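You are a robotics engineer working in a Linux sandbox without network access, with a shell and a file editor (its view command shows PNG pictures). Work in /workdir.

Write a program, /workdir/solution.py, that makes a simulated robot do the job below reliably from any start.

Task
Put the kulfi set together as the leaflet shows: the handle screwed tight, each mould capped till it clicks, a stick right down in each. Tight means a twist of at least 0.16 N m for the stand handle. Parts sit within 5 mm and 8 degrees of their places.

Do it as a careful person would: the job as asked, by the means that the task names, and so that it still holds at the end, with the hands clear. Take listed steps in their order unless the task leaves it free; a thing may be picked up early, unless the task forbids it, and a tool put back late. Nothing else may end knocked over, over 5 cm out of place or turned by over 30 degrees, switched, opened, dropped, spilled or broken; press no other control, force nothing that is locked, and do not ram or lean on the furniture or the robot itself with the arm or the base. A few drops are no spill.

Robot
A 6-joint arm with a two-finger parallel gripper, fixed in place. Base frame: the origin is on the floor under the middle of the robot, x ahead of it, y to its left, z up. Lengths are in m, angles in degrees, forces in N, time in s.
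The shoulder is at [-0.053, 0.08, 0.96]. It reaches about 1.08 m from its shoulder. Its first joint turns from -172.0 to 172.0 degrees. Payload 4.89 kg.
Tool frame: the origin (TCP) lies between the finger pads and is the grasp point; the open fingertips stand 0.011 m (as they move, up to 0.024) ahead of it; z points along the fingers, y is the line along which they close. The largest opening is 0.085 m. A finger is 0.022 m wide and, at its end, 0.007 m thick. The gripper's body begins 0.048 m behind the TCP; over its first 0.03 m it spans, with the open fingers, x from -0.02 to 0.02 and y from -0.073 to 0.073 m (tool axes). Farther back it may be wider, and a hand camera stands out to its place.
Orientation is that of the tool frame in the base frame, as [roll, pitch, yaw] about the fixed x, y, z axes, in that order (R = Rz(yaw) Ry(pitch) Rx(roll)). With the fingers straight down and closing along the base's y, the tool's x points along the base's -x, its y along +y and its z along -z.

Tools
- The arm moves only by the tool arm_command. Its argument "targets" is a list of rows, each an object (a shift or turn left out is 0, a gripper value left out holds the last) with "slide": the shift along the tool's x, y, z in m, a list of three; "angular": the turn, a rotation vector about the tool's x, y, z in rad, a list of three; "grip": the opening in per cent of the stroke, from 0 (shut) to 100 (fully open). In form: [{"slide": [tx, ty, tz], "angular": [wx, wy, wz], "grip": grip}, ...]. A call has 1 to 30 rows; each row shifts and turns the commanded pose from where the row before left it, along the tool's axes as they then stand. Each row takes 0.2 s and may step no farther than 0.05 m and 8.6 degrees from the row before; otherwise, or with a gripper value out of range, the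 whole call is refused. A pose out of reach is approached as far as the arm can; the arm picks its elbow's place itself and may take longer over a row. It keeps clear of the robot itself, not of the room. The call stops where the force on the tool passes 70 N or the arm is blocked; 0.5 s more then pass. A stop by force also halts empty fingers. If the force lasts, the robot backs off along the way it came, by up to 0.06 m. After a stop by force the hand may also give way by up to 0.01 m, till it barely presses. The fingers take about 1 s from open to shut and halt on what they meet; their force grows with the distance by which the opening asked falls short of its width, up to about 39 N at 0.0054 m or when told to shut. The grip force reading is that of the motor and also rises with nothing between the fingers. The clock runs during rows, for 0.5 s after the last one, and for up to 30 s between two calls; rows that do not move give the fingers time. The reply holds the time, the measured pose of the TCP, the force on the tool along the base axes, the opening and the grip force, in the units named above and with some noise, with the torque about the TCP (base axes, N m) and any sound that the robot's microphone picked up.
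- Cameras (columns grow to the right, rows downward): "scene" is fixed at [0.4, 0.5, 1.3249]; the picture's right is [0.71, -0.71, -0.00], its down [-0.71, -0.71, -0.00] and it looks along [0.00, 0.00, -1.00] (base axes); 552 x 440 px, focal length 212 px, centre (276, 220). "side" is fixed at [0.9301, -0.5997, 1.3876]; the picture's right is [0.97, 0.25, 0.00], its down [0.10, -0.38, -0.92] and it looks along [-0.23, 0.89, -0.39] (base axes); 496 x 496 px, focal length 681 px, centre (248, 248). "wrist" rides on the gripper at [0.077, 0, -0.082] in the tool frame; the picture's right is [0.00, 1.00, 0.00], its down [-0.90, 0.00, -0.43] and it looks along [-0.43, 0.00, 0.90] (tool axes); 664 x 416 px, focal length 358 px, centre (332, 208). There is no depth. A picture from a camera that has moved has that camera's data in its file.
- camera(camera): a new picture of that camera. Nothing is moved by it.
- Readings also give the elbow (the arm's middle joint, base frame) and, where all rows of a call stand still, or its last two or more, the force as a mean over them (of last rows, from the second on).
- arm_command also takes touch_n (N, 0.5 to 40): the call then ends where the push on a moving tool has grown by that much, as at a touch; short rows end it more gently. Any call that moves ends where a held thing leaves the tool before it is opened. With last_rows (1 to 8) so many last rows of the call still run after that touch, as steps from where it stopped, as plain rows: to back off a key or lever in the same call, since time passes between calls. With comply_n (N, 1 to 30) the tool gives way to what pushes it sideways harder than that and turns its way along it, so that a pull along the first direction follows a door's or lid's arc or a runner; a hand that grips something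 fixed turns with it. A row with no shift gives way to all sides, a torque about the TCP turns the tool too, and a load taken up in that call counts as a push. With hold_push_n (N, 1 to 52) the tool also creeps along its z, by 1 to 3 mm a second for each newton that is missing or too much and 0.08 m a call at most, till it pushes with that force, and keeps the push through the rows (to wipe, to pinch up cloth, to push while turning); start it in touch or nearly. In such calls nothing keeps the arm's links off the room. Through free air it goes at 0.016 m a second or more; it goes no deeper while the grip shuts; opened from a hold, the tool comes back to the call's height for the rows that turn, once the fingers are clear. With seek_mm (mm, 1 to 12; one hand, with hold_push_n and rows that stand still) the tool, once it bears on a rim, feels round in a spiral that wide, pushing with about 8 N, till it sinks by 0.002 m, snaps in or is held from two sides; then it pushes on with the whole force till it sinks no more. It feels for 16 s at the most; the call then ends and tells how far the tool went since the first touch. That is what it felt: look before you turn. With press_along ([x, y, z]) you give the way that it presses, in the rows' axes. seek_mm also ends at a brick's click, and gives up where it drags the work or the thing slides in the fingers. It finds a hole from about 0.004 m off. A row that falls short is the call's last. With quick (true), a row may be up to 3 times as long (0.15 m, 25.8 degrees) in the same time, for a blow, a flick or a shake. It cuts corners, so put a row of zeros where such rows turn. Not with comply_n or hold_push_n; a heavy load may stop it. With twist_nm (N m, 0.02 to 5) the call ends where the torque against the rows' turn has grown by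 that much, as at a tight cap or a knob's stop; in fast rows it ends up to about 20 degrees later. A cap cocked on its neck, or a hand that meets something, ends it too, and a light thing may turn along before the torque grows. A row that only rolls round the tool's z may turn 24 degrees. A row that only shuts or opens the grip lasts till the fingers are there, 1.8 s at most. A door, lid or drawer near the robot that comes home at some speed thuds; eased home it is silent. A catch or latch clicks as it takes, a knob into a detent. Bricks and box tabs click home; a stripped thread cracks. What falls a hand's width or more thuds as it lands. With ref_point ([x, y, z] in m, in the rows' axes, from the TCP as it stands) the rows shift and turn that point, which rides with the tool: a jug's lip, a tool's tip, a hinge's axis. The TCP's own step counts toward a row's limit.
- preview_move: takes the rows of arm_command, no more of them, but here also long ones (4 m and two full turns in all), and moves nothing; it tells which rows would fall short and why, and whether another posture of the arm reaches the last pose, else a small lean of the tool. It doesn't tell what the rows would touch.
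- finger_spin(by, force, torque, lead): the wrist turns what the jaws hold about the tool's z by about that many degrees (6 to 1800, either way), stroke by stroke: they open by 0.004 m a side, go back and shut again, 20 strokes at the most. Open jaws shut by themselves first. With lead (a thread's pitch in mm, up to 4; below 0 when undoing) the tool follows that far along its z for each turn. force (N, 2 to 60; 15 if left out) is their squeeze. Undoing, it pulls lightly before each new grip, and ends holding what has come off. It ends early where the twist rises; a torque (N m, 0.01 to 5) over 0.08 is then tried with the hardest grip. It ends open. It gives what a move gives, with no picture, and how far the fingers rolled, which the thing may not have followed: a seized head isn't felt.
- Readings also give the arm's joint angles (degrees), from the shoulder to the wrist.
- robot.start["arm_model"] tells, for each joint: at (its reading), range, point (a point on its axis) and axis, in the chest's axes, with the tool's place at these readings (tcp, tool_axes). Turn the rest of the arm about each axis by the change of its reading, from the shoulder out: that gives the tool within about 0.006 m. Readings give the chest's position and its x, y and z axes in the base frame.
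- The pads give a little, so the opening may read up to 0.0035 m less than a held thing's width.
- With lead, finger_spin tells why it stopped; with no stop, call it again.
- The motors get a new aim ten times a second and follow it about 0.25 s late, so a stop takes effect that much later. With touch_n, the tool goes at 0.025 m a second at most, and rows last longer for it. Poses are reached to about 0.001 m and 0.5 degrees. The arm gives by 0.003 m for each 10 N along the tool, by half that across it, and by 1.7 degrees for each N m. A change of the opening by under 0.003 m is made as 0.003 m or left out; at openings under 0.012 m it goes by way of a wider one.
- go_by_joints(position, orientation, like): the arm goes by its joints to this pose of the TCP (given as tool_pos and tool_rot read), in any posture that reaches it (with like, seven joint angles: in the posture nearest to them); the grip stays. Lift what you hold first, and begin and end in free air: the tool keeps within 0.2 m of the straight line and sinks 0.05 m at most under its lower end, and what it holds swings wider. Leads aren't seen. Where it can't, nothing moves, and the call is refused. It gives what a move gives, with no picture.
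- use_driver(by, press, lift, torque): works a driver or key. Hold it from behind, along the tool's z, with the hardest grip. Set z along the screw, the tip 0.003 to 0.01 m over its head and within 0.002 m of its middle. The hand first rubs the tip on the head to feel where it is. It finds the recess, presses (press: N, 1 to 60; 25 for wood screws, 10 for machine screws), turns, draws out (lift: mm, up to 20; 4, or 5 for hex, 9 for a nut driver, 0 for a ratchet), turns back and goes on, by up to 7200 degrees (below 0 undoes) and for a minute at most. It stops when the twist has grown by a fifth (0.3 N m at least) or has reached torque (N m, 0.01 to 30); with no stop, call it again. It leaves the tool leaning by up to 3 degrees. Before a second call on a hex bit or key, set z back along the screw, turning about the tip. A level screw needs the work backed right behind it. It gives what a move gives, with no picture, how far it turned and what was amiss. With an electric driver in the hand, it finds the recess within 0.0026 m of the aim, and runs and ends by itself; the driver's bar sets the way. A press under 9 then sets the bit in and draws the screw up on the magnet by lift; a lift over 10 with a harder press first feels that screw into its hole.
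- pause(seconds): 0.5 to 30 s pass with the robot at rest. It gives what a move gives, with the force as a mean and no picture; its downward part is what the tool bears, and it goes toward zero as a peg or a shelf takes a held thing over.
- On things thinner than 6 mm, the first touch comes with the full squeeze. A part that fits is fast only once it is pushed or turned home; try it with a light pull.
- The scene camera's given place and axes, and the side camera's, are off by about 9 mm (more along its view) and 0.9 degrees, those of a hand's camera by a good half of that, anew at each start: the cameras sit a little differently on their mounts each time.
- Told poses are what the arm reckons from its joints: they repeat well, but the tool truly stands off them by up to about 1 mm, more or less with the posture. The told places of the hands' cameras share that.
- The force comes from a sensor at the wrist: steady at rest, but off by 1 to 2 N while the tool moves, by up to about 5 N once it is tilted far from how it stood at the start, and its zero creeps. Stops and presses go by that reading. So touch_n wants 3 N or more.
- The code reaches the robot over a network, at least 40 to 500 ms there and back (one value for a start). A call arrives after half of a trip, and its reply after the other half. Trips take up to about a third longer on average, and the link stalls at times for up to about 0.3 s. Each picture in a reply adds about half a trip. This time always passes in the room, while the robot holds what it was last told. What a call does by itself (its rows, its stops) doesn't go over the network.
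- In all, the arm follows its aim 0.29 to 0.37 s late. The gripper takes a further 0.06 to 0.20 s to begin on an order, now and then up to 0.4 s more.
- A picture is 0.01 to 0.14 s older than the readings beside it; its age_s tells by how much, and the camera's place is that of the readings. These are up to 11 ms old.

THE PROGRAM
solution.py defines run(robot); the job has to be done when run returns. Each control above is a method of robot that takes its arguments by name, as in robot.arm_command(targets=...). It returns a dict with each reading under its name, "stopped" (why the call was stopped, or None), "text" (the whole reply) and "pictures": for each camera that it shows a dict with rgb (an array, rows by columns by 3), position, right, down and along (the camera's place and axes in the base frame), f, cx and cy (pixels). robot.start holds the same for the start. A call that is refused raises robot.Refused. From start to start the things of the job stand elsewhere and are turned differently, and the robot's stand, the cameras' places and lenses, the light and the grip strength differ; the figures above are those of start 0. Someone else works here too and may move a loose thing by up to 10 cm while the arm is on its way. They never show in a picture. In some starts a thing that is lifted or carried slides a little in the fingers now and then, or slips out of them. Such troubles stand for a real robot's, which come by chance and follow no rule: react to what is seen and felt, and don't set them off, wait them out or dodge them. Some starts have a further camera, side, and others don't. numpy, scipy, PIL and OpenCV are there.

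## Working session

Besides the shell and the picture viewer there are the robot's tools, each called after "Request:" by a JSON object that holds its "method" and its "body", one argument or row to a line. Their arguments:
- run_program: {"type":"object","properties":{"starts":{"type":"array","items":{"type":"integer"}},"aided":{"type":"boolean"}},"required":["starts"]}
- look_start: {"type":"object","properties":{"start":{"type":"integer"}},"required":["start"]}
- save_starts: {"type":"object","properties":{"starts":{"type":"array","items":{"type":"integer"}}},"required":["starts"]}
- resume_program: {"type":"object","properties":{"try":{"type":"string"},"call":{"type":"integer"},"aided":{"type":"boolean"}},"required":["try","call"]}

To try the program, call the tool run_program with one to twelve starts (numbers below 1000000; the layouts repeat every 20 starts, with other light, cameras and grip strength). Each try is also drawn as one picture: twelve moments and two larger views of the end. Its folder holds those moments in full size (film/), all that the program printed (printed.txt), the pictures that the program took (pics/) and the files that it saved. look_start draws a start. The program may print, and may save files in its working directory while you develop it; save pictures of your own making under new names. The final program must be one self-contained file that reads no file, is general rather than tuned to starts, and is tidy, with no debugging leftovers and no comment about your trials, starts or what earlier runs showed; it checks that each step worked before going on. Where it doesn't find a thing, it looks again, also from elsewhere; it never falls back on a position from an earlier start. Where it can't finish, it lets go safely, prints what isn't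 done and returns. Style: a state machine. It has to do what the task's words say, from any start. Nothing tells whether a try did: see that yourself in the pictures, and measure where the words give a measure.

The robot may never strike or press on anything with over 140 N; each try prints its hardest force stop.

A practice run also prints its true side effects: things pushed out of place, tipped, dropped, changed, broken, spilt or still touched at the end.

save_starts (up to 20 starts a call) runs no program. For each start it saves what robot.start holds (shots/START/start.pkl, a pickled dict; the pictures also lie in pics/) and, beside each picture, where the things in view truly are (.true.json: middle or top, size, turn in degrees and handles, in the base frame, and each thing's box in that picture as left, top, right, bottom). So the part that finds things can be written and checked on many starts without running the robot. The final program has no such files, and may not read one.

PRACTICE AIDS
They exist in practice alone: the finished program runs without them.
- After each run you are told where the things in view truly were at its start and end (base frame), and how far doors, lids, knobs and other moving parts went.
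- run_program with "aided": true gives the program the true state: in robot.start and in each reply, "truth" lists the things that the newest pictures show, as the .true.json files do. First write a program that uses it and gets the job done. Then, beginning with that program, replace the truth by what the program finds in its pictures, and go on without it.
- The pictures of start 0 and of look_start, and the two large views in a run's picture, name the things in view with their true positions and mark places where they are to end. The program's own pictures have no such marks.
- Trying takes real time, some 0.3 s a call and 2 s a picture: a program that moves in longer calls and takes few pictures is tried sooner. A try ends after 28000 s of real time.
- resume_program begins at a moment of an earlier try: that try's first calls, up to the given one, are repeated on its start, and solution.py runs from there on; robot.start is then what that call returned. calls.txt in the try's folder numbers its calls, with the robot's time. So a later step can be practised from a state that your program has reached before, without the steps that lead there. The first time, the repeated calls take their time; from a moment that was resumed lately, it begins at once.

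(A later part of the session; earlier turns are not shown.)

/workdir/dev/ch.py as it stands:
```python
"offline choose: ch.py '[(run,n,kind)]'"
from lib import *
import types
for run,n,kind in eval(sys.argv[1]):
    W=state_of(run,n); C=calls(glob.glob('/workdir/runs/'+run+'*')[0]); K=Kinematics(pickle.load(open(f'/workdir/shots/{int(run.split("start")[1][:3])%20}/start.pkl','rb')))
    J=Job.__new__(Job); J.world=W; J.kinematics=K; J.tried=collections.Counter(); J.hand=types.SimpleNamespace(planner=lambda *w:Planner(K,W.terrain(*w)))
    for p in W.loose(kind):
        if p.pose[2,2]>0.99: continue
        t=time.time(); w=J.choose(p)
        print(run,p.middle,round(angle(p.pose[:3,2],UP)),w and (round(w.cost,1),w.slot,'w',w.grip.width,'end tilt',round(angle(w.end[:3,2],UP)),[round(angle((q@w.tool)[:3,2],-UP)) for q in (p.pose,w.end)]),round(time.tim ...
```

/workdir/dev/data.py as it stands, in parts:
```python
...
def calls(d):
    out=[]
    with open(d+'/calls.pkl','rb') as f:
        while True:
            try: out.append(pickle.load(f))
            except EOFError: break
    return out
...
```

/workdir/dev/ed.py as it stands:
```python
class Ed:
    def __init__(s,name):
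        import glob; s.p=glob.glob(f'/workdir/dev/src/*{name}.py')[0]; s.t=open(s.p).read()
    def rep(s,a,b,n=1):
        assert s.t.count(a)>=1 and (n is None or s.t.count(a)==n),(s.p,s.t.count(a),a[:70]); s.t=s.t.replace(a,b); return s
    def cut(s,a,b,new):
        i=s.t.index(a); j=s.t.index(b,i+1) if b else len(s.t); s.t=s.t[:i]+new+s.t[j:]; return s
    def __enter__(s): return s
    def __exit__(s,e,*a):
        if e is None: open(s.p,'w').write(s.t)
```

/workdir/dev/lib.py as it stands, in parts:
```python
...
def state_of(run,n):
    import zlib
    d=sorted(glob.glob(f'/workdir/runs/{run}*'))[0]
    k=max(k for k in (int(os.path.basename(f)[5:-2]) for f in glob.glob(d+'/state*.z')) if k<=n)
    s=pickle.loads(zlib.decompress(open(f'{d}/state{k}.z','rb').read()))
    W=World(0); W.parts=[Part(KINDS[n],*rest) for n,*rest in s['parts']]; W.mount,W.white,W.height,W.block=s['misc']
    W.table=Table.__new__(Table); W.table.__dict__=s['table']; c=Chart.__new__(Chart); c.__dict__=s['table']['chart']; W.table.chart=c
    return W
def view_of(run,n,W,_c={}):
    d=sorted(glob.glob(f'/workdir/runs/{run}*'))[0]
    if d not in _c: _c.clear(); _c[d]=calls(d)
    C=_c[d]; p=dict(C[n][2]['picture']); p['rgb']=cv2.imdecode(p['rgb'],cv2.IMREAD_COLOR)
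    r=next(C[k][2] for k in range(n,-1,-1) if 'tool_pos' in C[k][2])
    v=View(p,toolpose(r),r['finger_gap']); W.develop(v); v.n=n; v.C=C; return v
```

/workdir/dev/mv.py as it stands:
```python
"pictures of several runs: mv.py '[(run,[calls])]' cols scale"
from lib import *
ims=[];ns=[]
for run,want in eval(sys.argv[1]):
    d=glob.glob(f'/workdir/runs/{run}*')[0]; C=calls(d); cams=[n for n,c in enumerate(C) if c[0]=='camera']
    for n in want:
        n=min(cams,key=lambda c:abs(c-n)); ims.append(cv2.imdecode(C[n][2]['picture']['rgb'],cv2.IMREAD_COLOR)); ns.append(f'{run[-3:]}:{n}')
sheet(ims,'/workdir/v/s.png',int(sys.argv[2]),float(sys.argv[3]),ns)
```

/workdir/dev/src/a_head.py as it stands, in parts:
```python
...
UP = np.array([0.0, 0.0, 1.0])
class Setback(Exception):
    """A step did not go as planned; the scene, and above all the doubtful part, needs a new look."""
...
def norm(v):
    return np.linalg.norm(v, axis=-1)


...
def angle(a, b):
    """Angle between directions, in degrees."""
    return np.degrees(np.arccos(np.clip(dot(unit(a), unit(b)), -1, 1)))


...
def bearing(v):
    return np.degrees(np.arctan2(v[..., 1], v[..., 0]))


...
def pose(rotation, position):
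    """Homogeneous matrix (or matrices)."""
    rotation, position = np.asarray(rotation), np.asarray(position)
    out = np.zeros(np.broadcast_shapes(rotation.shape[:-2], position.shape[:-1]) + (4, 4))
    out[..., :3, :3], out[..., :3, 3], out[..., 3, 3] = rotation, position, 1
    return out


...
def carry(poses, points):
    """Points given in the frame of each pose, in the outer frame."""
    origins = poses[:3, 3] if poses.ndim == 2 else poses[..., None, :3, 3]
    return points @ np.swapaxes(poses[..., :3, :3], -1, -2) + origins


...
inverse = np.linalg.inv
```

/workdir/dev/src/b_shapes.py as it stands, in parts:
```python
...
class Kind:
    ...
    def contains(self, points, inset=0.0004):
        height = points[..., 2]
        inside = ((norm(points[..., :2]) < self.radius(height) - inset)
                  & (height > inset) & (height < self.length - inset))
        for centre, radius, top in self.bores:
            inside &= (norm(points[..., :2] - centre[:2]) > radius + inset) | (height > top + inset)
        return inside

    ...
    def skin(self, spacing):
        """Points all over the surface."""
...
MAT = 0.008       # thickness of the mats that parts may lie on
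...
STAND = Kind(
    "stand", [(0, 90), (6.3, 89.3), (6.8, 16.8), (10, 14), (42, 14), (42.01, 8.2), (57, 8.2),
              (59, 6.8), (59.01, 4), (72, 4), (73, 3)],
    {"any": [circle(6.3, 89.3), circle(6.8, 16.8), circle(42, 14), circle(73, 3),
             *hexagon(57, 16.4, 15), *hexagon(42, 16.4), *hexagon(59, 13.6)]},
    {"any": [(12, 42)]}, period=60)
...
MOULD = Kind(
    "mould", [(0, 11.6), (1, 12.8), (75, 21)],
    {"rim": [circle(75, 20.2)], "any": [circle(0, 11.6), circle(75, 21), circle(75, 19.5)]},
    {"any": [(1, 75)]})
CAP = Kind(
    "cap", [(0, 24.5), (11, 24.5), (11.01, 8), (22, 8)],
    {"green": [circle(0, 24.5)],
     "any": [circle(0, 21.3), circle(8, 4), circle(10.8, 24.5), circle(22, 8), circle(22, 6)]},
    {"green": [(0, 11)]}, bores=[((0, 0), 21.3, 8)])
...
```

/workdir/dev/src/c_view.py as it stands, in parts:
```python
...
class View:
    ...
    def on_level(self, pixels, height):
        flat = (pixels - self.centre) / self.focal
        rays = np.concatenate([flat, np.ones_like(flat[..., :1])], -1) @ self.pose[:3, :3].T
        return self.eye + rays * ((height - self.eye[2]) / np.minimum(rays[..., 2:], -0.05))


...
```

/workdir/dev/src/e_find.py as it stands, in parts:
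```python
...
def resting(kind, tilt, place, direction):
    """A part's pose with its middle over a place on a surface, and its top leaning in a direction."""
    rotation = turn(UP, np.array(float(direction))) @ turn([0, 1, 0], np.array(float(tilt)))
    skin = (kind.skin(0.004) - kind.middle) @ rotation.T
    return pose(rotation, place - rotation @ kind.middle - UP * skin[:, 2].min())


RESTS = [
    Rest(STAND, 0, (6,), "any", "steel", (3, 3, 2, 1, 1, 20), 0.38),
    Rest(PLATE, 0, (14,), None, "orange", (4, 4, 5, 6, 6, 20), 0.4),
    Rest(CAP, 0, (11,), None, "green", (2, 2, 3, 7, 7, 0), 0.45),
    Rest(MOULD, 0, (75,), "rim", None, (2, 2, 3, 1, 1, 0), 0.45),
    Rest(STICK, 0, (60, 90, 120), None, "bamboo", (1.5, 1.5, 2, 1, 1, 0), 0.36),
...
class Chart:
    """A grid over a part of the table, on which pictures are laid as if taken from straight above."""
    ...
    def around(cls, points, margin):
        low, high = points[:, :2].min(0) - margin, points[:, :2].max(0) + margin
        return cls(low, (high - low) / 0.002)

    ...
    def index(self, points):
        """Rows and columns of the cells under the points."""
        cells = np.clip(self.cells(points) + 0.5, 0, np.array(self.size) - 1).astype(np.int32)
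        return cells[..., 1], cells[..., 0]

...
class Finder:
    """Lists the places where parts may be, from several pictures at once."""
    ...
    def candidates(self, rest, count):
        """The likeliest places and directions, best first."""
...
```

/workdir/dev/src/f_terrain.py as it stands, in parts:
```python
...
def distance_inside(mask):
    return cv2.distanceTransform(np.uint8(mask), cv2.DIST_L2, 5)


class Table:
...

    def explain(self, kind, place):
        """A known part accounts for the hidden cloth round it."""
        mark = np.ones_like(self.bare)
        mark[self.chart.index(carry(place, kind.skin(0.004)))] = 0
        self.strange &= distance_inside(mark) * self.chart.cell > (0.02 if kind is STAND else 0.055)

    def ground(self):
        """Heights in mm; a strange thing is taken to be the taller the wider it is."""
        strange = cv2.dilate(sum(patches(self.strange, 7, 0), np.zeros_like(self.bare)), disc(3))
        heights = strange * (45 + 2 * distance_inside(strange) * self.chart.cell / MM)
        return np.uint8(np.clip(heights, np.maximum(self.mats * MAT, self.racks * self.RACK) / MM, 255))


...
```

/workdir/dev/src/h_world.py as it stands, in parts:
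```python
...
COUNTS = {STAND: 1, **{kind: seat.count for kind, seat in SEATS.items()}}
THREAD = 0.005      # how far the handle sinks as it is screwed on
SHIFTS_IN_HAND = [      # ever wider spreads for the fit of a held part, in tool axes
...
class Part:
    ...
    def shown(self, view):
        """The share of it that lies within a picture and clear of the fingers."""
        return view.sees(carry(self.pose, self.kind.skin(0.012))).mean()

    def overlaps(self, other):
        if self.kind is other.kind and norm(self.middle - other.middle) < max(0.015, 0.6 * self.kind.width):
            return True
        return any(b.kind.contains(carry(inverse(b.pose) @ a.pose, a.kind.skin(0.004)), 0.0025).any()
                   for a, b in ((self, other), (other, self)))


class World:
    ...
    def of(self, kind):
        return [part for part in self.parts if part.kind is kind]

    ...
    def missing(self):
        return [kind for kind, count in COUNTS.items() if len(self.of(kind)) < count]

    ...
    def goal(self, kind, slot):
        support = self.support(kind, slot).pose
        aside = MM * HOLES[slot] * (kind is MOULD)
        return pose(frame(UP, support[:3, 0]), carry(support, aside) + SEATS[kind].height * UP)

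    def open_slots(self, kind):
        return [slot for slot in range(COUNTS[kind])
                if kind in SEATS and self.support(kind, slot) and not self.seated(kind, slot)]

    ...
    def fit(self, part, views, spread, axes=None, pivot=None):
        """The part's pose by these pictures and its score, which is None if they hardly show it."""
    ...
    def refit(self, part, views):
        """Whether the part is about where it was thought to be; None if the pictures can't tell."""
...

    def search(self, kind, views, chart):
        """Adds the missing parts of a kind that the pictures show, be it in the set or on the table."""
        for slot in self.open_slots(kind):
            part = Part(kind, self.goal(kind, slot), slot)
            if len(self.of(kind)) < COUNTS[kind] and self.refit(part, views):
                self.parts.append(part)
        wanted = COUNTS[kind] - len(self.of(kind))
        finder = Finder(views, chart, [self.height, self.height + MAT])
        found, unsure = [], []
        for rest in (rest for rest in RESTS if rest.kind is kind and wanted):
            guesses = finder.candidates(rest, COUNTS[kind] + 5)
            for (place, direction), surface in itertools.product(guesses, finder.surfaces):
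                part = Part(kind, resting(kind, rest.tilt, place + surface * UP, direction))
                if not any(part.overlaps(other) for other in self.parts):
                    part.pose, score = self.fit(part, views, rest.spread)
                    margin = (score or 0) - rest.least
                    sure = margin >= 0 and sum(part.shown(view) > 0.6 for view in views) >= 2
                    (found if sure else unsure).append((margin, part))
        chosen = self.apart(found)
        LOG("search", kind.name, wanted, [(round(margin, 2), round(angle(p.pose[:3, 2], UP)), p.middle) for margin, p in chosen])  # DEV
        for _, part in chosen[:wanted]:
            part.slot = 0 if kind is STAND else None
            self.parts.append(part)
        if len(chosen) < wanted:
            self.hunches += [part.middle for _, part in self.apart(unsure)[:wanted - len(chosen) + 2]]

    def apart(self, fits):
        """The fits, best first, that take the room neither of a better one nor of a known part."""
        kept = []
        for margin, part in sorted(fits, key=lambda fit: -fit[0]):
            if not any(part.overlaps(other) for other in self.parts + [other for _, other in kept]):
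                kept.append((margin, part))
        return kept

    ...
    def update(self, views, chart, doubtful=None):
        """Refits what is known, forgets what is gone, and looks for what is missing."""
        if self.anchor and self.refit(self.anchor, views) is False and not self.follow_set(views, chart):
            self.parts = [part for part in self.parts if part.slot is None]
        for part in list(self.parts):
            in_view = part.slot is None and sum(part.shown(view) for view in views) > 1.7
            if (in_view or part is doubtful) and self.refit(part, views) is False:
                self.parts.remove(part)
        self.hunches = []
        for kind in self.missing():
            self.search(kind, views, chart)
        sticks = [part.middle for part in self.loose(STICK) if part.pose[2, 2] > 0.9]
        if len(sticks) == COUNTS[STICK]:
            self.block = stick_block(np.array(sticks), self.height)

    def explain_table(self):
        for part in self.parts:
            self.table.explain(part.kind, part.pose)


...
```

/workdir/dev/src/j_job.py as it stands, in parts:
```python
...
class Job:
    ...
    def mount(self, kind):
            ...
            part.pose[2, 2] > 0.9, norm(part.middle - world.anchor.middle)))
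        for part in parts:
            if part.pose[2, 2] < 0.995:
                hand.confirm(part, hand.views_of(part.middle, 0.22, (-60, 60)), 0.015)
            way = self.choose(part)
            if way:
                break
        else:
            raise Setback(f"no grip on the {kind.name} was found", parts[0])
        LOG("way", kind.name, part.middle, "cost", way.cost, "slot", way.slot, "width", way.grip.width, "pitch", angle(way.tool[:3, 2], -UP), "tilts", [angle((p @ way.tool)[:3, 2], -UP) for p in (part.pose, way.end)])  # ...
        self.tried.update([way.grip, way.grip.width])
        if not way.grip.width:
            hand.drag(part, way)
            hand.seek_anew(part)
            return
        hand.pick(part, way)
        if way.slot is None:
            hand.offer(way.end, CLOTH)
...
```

View /workdir/v/s.png

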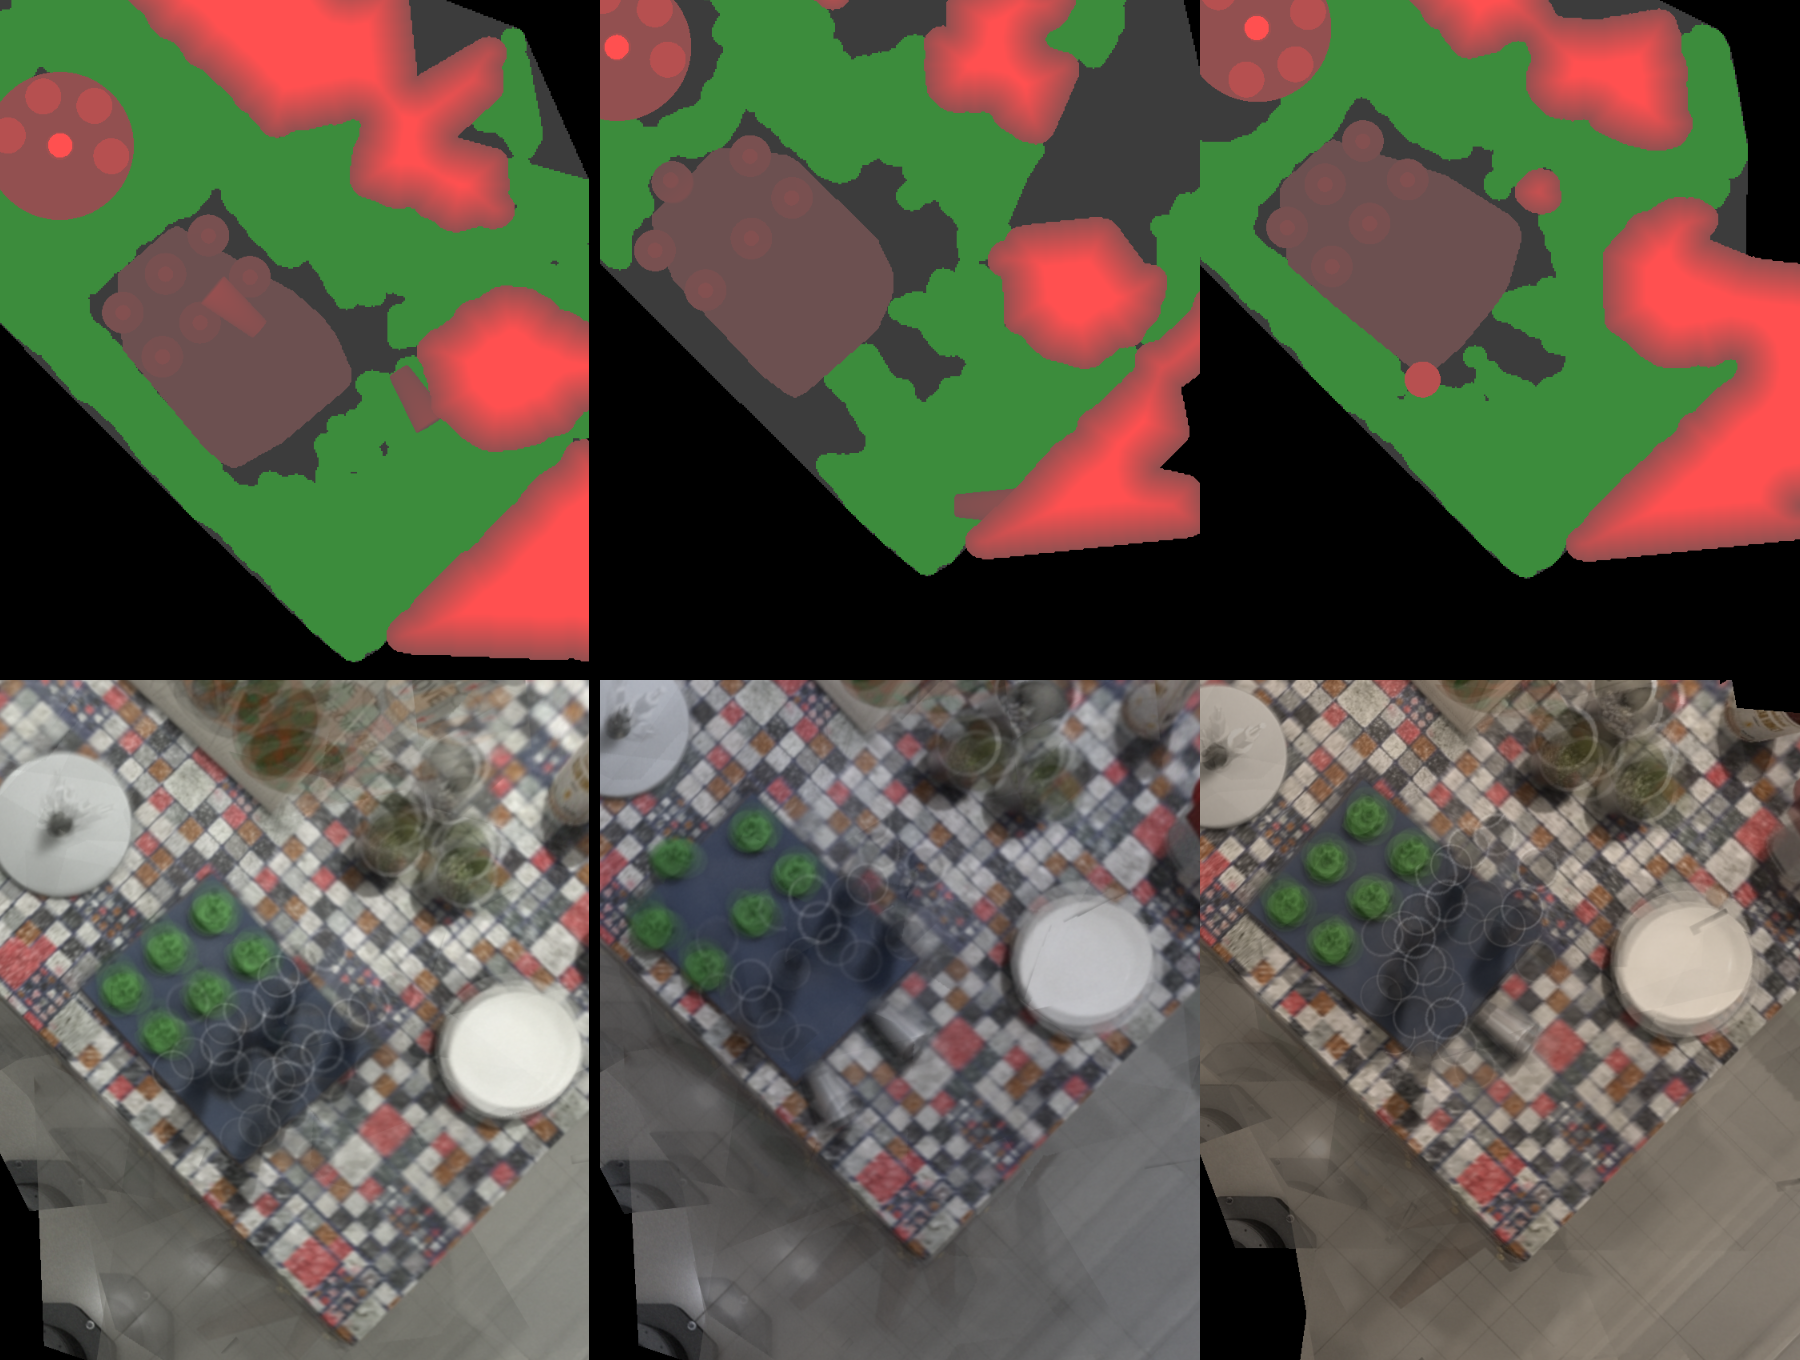

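```bash
cd /workdir/dev; export OMP_NUM_THREADS=1 OPENBLAS_NUM_THREADS=1; cat > t45.py <<'E'
from lib import *
run='021_start303'; W=state_of(run,251); V=[view_of(run,n,W) for n in (254,256,259) if True]
print([t['centre'] for t in V[0].C[253][2]['truth'] if 'kulfi mould' in t['name']])
chart=Chart.around(np.array([[.65,.53,0]]),0.22); rest=[r for r in RESTS if r.kind is MOULD and r.lying][0]
for surf in ([0,MAT],[0.02],[0.03]):
    F=Finder(V,chart,[W.height+s for s in surf])
    for place,d in list(F.candidates(rest,4)):
        if norm(place[:2]-[.65,.528])>0.04: print('  other',place[:2],d); continue
        for s in surf:
          for sp in (rest.spread,(4,4,5,0,8,8)):
            p=Part(MOULD,resting(MOULD,84,place+(W.height+s)*UP,d)); ov=any(p.overlaps(o) for o in W.parts); t=time.time()
            P,sc=W.fit(p,V,sp); p.pose=P
            print(surf,s,place[:2],d,ov,sp,sc and round(sc,2),p.middle,round(angle(P[:3,2],UP)),round(bearing(P[:3,2])),any(p.overlaps(o) for o in W.parts),round(time.time()-t,2))
E
python t45.py
```

```text
[[0.65, 0.528, 0.79], [0.42, 0.81, 0.804], [0.456, 0.701, 0.804], [0.677, 0.326, 0.805], [0.517, 0.72, 0.804], [0.769, 0.478, 0.805]]
[0, 0.008] 0 [0.652 0.528] 88.0 True (3, 2, 2, 0, 3, 5) 0.36 [0.654 0.528 0.782] 85 87 True 0.07
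[0, 0.008] 0 [0.652 0.528] 88.0 True (4, 4, 5, 0, 8, 8) 0.52 [0.651 0.527 0.793] 77 90 True 0.03
[0, 0.008] 0.008 [0.652 0.528] 88.0 True (3, 2, 2, 0, 3, 5) 0.5 [0.651 0.527 0.792] 77 90 True 0.03
[0, 0.008] 0.008 [0.652 0.528] 88.0 True (4, 4, 5, 0, 8, 8) 0.5 [0.651 0.527 0.793] 76 90 True 0.04
[0, 0.008] 0 [0.66  0.552] 80.0 True (3, 2, 2, 0, 3, 5) 0.25 [0.655 0.552 0.776] 85 84 True 0.03
[0, 0.008] 0 [0.66  0.552] 80.0 True (4, 4, 5, 0, 8, 8) 0.25 [0.654 0.549 0.778] 85 85 True 0.03
[0, 0.008] 0.008 [0.66  0.552] 80.0 True (3, 2, 2, 0, 3, 5) 0.2 [0.656 0.546 0.784] 87 90 True 0.03
[0, 0.008] 0.008 [0.66  0.552] 80.0 True (4, 4, 5, 0, 8, 8) 0.26 [0.653 0.547 0.782] 89 85 True 0.03
[0, 0.008] 0 [0.648 0.504] 80.0 True (3, 2, 2, 0, 3, 5) 0.22 [0.646 0.512 0.779] 86 91 True 0.06
[0, 0.008] 0 [0.648 0.504] 80.0 True (4, 4, 5, 0, 8, 8) 0.23 [0.646 0.513 0.778] 91 90 True 0.04
[0, 0.008] 0.008 [0.648 0.504] 80.0 False (3, 2, 2, 0, 3, 5) 0.13 [0.649 0.512 0.787] 84 82 False 0.04
[0, 0.008] 0.008 [0.648 0.504] 80.0 False (4, 4, 5, 0, 8, 8) 0.12 [0.65  0.514 0.784] 77 83 True 0.04
  other [0.588 0.374] 144.0
[0.02] 0.02 [0.648 0.526] 88.0 False (3, 2, 2, 0, 3, 5) 0.43 [0.65  0.525 0.796] 81 89 True 0.06
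[0.02] 0.02 [0.648 0.526] 88.0 False (4, 4, 5, 0, 8, 8) 0.51 [0.651 0.527 0.793] 77 90 True 0.03
[0.02] 0.02 [0.646 0.502] 96.0 False (3, 2, 2, 0, 3, 5) 0.11 [0.643 0.505 0.797] 83 98 False 0.06
[0.02] 0.02 [0.646 0.502] 96.0 False (4, 4, 5, 0, 8, 8) 0.16 [0.644 0.507 0.793] 92 95 True 0.04
[0.02] 0.02 [0.652 0.55 ] 80.0 True (3, 2, 2, 0, 3, 5) 0.2 [0.651 0.549 0.798] 85 78 True 0.03
[0.02] 0.02 [0.652 0.55 ] 80.0 True (4, 4, 5, 0, 8, 8) 0.25 [0.646 0.549 0.806] 77 88 False 0.03
  other [0.494 0.536] 224.0
[0.03] 0.03 [0.646 0.522] 88.0 False (3, 2, 2, 0, 3, 5) 0.32 [0.645 0.522 0.809] 80 89 False 0.07
[0.03] 0.03 [0.646 0.522] 88.0 False (4, 4, 5, 0, 8, 8) 0.36 [0.647 0.524 0.804] 74 91 False 0.04
[0.03] 0.03 [0.648 0.546] 88.0 False (3, 2, 2, 0, 3, 5) 0.25 [0.645 0.547 0.809] 80 87 False 0.03
[0.03] 0.03 [0.648 0.546] 88.0 False (4, 4, 5, 0, 8, 8) 0.25 [0.645 0.547 0.808] 78 88 False 0.03
[0.03] 0.03 [0.644 0.498] 96.0 False (3, 2, 2, 0, 3, 5) 0.14 [0.647 0.498 0.809] 84 89 False 0.06
[0.03] 0.03 [0.644 0.498] 96.0 False (4, 4, 5, 0, 8, 8) 0.22 [0.647 0.514 0.812] 92 89 False 0.04
  other [0.63  0.622] 136.0
```

```bash
cd /workdir/dev; export OMP_NUM_THREADS=1 OPENBLAS_NUM_THREADS=1; python - <<'E'
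from ed import *
with Ed('world') as e:
    e.rep('''        return any(b.kind.contains(carry(inverse(b.pose) @ a.pose, a.kind.skin(0.004)), 0.0025).any()
''','''        return any(b.kind.contains(carry(inverse(b.pose) @ a.pose, a.kind.skin(0.004)), 0.002).mean() > 0.12
''')
    e.rep("    def search(self, kind, views, chart):\n","    def search(self, kind, views, chart, levels):\n")
    e.rep('"""Adds the missing parts of a kind that the pictures show, be it in the set or on the table."""','"""Adds the missing parts of a kind that the pictures show, in the set or at some levels."""')
    e.rep("finder = Finder(views, chart, [self.height, self.height + MAT])","finder = Finder(views, chart, self.height + np.array(levels))")
    e.rep('''        for kind in self.missing():
            self.search(kind, views, chart)
''','''        for levels in LEVELS:
            for kind in self.missing():
                self.search(kind, views, chart, levels)
''')
    e.rep('THREAD = 0.005 ','LEVELS = [(0, MAT), (0.020, 0.042)]     # where parts lie as a rule, and where on top of others\nTHREAD = 0.005 ')
E
cat > t46.py <<'E'
from lib import *
for run in sys.argv[1:]:
    d=glob.glob('/workdir/runs/'+run+'*')[0]; k=min(int(os.path.basename(f)[5:-2]) for f in glob.glob(d+'/state*.z')); W=state_of(run,k); C=calls(d)
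    V=[view_of(run,n,W) for n,c in enumerate(C[:k]) if c[0]=='camera'][:18]
    chart=Chart.around(np.array([v.on_level(v.centre,W.height) for v in V]),0.28); out=[]
    for levels in LEVELS+[(0.082,)]:
      F=Finder(V,chart,W.height+np.array(levels)); res={}
      for rest in RESTS[2:]:
        for (place,dr),s in itertools.product(F.candidates(rest,COUNTS[rest.kind]+5),F.surfaces):
            p=Part(rest.kind,resting(rest.kind,rest.tilt,place+s*UP,dr))
            if any(p.overlaps(o) for o in W.parts): continue
            p.pose,sc=W.fit(p,V,rest.spread)
            if sc and sum(p.shown(v)>0.6 for v in V)>=2 and not any(p.overlaps(o) for o in W.parts):
                key=f'{rest.kind.name}{rest.tilt}'; res[key]=max(res.get(key,(-1,)),(round(sc-rest.least,2),tuple(np.round(p.middle,2).tolist())))
      print(run,levels,{k:(float(v[0]),v[1]) for k,v in res.items() if v[0]>-0.06},flush=True)
E
python t46.py 020_start200 020_start202 020_start205 025_start304 025_start311 > /tmp/a.txt & python t46.py 020_start206 021_start307 021_start310 025_start315 025_start308 > /tmp/b.txt; wait; cat /tmp/a.txt /tmp/b.txt
```

```text
020_start200 (0, 0.008) {}
020_start200 (0.02, 0.042) {'stick0': (0.2, (0.3, 0.68, 0.86))}
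020_start200 (0.082,) {'stick0': (-0.04, (0.36, 0.68, 0.9))}
020_start202 (0, 0.008) {'stick0': (-0.05, (0.25, 0.85, 0.82)), 'handle88': (-0.03, (0.09, 0.96, 0.77))}
020_start202 (0.02, 0.042) {'stick0': (0.18, (0.31, 0.83, 0.86)), 'handle88': (-0.05, (0.42, 0.89, 0.79)), 'stick90': (-0.02, (0.26, 0.86, 0.8))}
020_start202 (0.082,) {'stick0': (-0.02, (0.25, 0.75, 0.9)), 'handle88': (-0.05, (0.81, 0.52, 0.85))}
020_start205 (0, 0.008) {}
020_start205 (0.02, 0.042) {'stick0': (0.12, (0.16, 0.84, 0.86))}
020_start205 (0.082,) {}
025_start304 (0, 0.008) {}
025_start304 (0.02, 0.042) {'stick0': (0.16, (0.15, 0.67, 0.86))}
025_start304 (0.082,) {}
025_start311 (0, 0.008) {'handle88': (-0.04, (0.23, 0.72, 0.78))}
025_start311 (0.02, 0.042) {'stick0': (0.22, (0.23, 0.65, 0.86)), 'handle88': (-0.05, (0.99, 0.58, 0.79))}
025_start311 (0.082,) {}
020_start206 (0, 0.008) {}
020_start206 (0.02, 0.042) {'stick0': (0.14, (0.24, 0.74, 0.86))}
020_start206 (0.082,) {}
021_start307 (0, 0.008) {}
021_start307 (0.02, 0.042) {'stick0': (0.17, (0.21, 0.77, 0.86)), 'handle88': (0.0, (0.25, 0.87, 0.79))}
021_start307 (0.082,) {}
021_start310 (0, 0.008) {'handle88': (-0.05, (0.09, 0.83, 0.78))}
021_start310 (0.02, 0.042) {'stick0': (0.15, (0.24, 0.75, 0.86))}
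021_start310 (0.082,) {'stick0': (-0.02, (0.25, 0.69, 0.9))}
025_start315 (0, 0.008) {'handle88': (-0.05, (0.35, 1.04, 0.77))}
025_start315 (0.02, 0.042) {'stick0': (0.2, (0.33, 0.73, 0.86)), 'handle88': (-0.04, (1.06, 0.55, 0.79))}
025_start315 (0.082,) {'stick0': (-0.05, (0.38, 0.73, 0.9))}
025_start308 (0, 0.008) {'handle88': (-0.04, (0.89, 0.71, 0.77))}
025_start308 (0.02, 0.042) {'stick0': (0.19, (0.32, 0.87, 0.86))}
025_start308 (0.082,) {'stick0': (-0.05, (0.25, 0.78, 0.91)), 'handle88': (-0.05, (0.78, 0.44, 0.85))}
```

```bash
cd /workdir/dev; export OMP_NUM_THREADS=1 OPENBLAS_NUM_THREADS=1; python - <<'E'
from ed import *
with Ed('world') as e:
    e.rep('LEVELS = [(0, MAT), (0.020, 0.042)]     # where parts lie as a rule, and where on top of others\n','')
    e.cut("    def search(self, kind","    def apart(",'''    def search(self, kind, views, chart, perched):
        """Adds missing parts that the pictures show: in the set, on the table, or perched on things."""
        for slot in self.open_slots(kind):
            part = Part(kind, self.goal(kind, slot), slot)
            if len(self.of(kind)) < COUNTS[kind] and self.refit(part, views):
                self.parts.append(part)
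        wanted = COUNTS[kind] - len(self.of(kind))
        finder = Finder(views, chart, self.height + np.array(PERCHES if perched else (0, MAT)))
        rests = [rest for rest in RESTS if rest.kind is kind and (rest.lying or kind is CAP or not perched)]
        found, unsure = [], []
        for rest in rests if wanted else ():
            guesses = finder.candidates(rest, COUNTS[kind] + 5)
            for (place, direction), surface in itertools.product(guesses, finder.surfaces):
                part = Part(kind, resting(kind, rest.tilt, place + surface * UP, direction))
                if not any(part.overlaps(other) for other in self.parts):
                    part.pose, score = self.fit(part, views, np.multiply(rest.spread, 1 + perched))
                    margin = (score or 0) - rest.least - 0.06 * perched
                    sure = margin >= 0 and sum(part.shown(view) > 0.6 for view in views) >= 2
                    (found if sure else unsure).append((margin, part))
        chosen = self.apart(found)
        LOG("search", kind.name + "^" * perched, wanted, [(round(margin, 2), round(angle(p.pose[:3, 2], UP)), p.middle) for margin, p in chosen])  # DEV
        for _, part in chosen[:wanted]:
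            part.slot = 0 if kind is STAND else None
            self.parts.append(part)
        if len(chosen) < wanted:
            self.hunches += [part.middle for _, part in self.apart(unsure)[:1 if perched else wanted + 2]]

''')
    e.rep('''        for levels in LEVELS:
            for kind in self.missing():
                self.search(kind, views, chart, levels)
''','''        for perched in (False, True):
            for kind in self.missing():
                self.search(kind, views, chart, perched)
''')
    e.rep('THREAD = 0.005 ','PERCHES = (0.020, 0.042)    # heights at which a fallen part may lie on other things\nTHREAD = 0.005 ')
    e.rep("self.table.explain(part.kind, part.pose)","self.table.clear_round(part, 0.02 if part.kind is STAND else 0.055)")
with Ed('terrain') as e:
    e.cut("    def explain(","    def ground(",'''    def clear_round(self, part, margin):
        """Takes nothing to be strange that lies within a margin round a part."""
        mark = np.ones_like(self.bare)
        mark[self.chart.index(carry(part.pose, part.kind.skin(0.004)))] = 0
        self.strange &= distance_inside(mark) * self.chart.cell > margin

''')
with Ed('world') as e:
    e.rep('''    def explain_table(self):
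''','''    def explain_table(self):
        """The known parts account for the hidden cloth round them."""
''')
with Ed('job') as e:
    e.rep('''        else:
            raise Setback(f"no grip''','''        else:
            world.table.clear_round(parts[0], 0.035)    # next time, touch has to tell if there is room
            raise Setback(f"no grip''')
E
sed -i 's/^        t=time.time(); w=J.choose(p)/        t=time.time(); w=J.choose(p)\n        if w is None: W.table.clear_round(p,0.035); w=J.choose(p); print("cleared",end=" ")/' ch.py
python ch.py "[('021_start310',282,MOULD),('021_start312',422,MOULD)]"
cat > t47.py <<'E'
"offline update: t47.py run state_call '[view calls]' x y"
from lib import *
builtins.LOG=lambda *a: a[0]=='search' and print(*a)
run=sys.argv[1]; W=state_of(run,int(sys.argv[2])); C=calls('/workdir/runs/'+run); a,b=eval(sys.argv[3])
V=[view_of(run,n,W) for n in range(a,b+1) if C[n][0]=='camera']; t=time.time()
W.update(V,Chart.around(np.array([V[1].on_level(V[1].centre,W.height)]),0.25)); print(W.hunches,time.time()-t)
E
python t47.py 021_start303 251 251,259; python t47.py 021_start312 412 412,421; python brief.py 019 | grep -E "==|\[cap [0-9]:\]|\[mould [0-9]:\]" | cut -c1-14,15-400 | sed -E 's/ (ca|st|mo|pl|ha)[0-9]+(\/[0-9]+)?//g' | cut -c1-120
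```

```text
021_start310 [0.695 0.412 0.785] 84 (np.float64(10.4), None, 'w', 0.03, 'end tilt', 84, [6, 1]) 6
cleared 021_start310 [0.918 0.303 0.777] 84 (np.float64(6.4), 0, 'w', 0.042, 'end tilt', 0, [26, 65]) 5
cleared 021_start312 [0.882 0.167 0.776] 85 (np.float64(9.4), None, 'w', 0.042, 'end tilt', 84, [15, 16]) 9
search mould 1 [(np.float64(0.07), 77, array([0.651, 0.527, 0.792]))]
[] 2.1172983646392822
search mould 1 []
search mould^ 1 []
[array([0.821, 0.619, 0.78 ]), array([0.632, 0.841, 0.784]), array([0.705, 0.762, 0.779]), array([0.626, 0.828, 0.824])] 4.054927110671997
== 019_start183
457 RECOVER [cap 1:]
== 019_start186
== 019_start191
235 RECOVER [cap 1:]
390 RECOVER H53 L0.8 [cap 1:]
== 019_start194
209 RECOVER [cap 1:]
== 019_start199
198 RECOVER [mould 1:]
```

```bash
cd /workdir/dev; export OMP_NUM_THREADS=1 OPENBLAS_NUM_THREADS=1; python t47.py 019_start183 457 457,466; python t47.py 019_start191 235 235,244;  python t47.py 019_start194 209 209,218; python t47.py 019_start199 198 198,207; python mv.py "[('019_start183',[460,462,464]),('019_start191',[238,240,243]),('019_start194',[212,214,216]),('019_start199',[201,203,205])]" 3 0.8
```

```text
search cap 1 [(np.float64(0.02), 14, array([0.305, 0.773, 0.779]))]
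[] 3.6171274185180664
search cap 1 []
search cap^ 1 [(np.float64(0.01), 90, array([0.568, 0.605, 0.829]))]
[array([0.745, 0.855, 0.778]), array([0.86 , 0.657, 0.784]), array([0.732, 0.773, 0.782])] 6.234332084655762
search cap 1 [(np.float64(0.2), 15, array([0.592, 0.511, 0.785]))]
[] 2.3059303760528564
search mould 1 []
search mould^ 1 []
[array([0.497, 0.471, 0.775]), array([0.463, 0.852, 0.777]), array([0.634, 0.687, 0.774]), array([0.481, 0.823, 0.794])] 4.06030797958374
```

View /workdir/v/s.png

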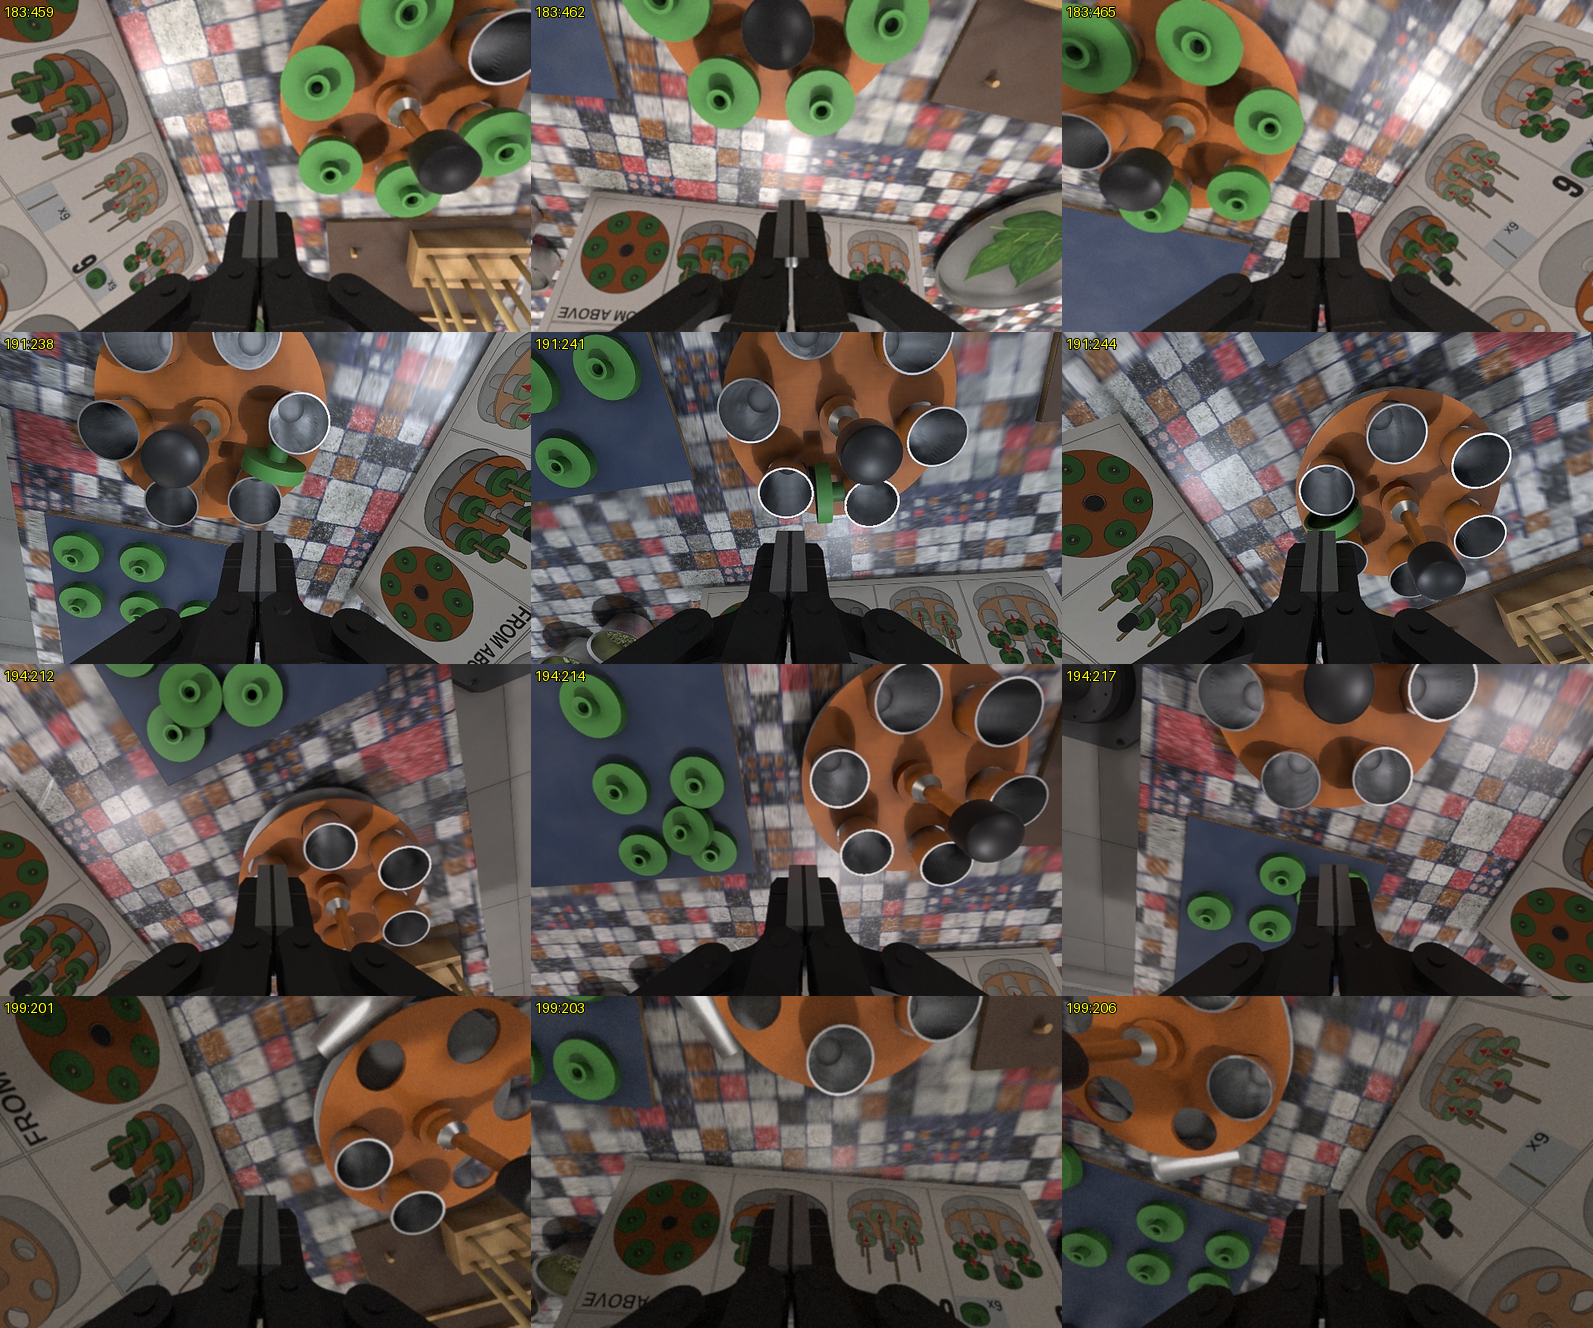

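```bash
cd /workdir/dev; ls; wc -l src/*; cat build.py; cat drops.txt; ls /workdir/runs | tail -20
```

```text
b2.py
b3.sh
ba.py
base0.py
base1.py
brief.py
build.py
ch.py
crop.py
data.py
drops.txt
e1.py
e2.py
e3.py
e4.py
e40.py
e41.py
e42.py
e43.py
e5.py
e6.py
e7.py
ed.py
fits.pkl
lib.py
m1.py
m2.py
m3.py
m4.py
mont.py
mv.py
pv.py
rec.py
rect.py
resume.txt
slides.py
slips.py
src
src_bak1
src_bak2
t1.py
t10.py
t11.py
t12.py
t13.py
t14.py
t15.py
t16.py
t17.py
t18.py
t19.py
t2.py
t20.py
t21.py
t22.py
t23.py
t24.py
t3.py
t30.py
t31.py
t32.py
t33.py
t34.py
t35.py
t36.py
t37.py
t38.py
t4.py
t40.py
t41.py
t42.py
t43.py
t44.py
t45.py
t46.py
t47.py
t5.py
t6.py
t7.py
t8.py
t9.py
tr.py
tt.py
x1.py
x2.py
x3.py
  100 src/a_head.py
  180 src/b_arm.py
  144 src/b_shapes.py
  151 src/c_view.py
  103 src/d_fit.py
  152 src/e_find.py
  164 src/f_terrain.py
  227 src/g_plan.py
  231 src/h_world.py
  278 src/i_hand.py
  257 src/j_job.py
 1987 total
import glob,sys,re
src=''.join(open(f).read() for f in sorted(glob.glob('/workdir/dev/src/*.py')))
if 'final' in sys.argv:
    src=''.join(l for l in src.splitlines(True) if not l.rstrip().endswith('# DEV'))
else:
    src+=open('/workdir/dev/rec.py').read()
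    for extra in sys.argv[1:]: src+='\n'+open(extra).read()
compile(src,'solution.py','exec'); open('/workdir/solution.py','w').write(src); print(len(src.splitlines()),'lines')
dict(drops=dict(cap=6,plate=1),patience=4,f=(0.2,1.2),stop='STICK')
019_start194
019_start199
020_start200
020_start201
020_start202
020_start205
020_start206
021_start301
021_start303
021_start307
021_start310
021_start312
022_start200
023_start202
024_start205
025_start304
025_start308
025_start311
025_start315
025_start317
```

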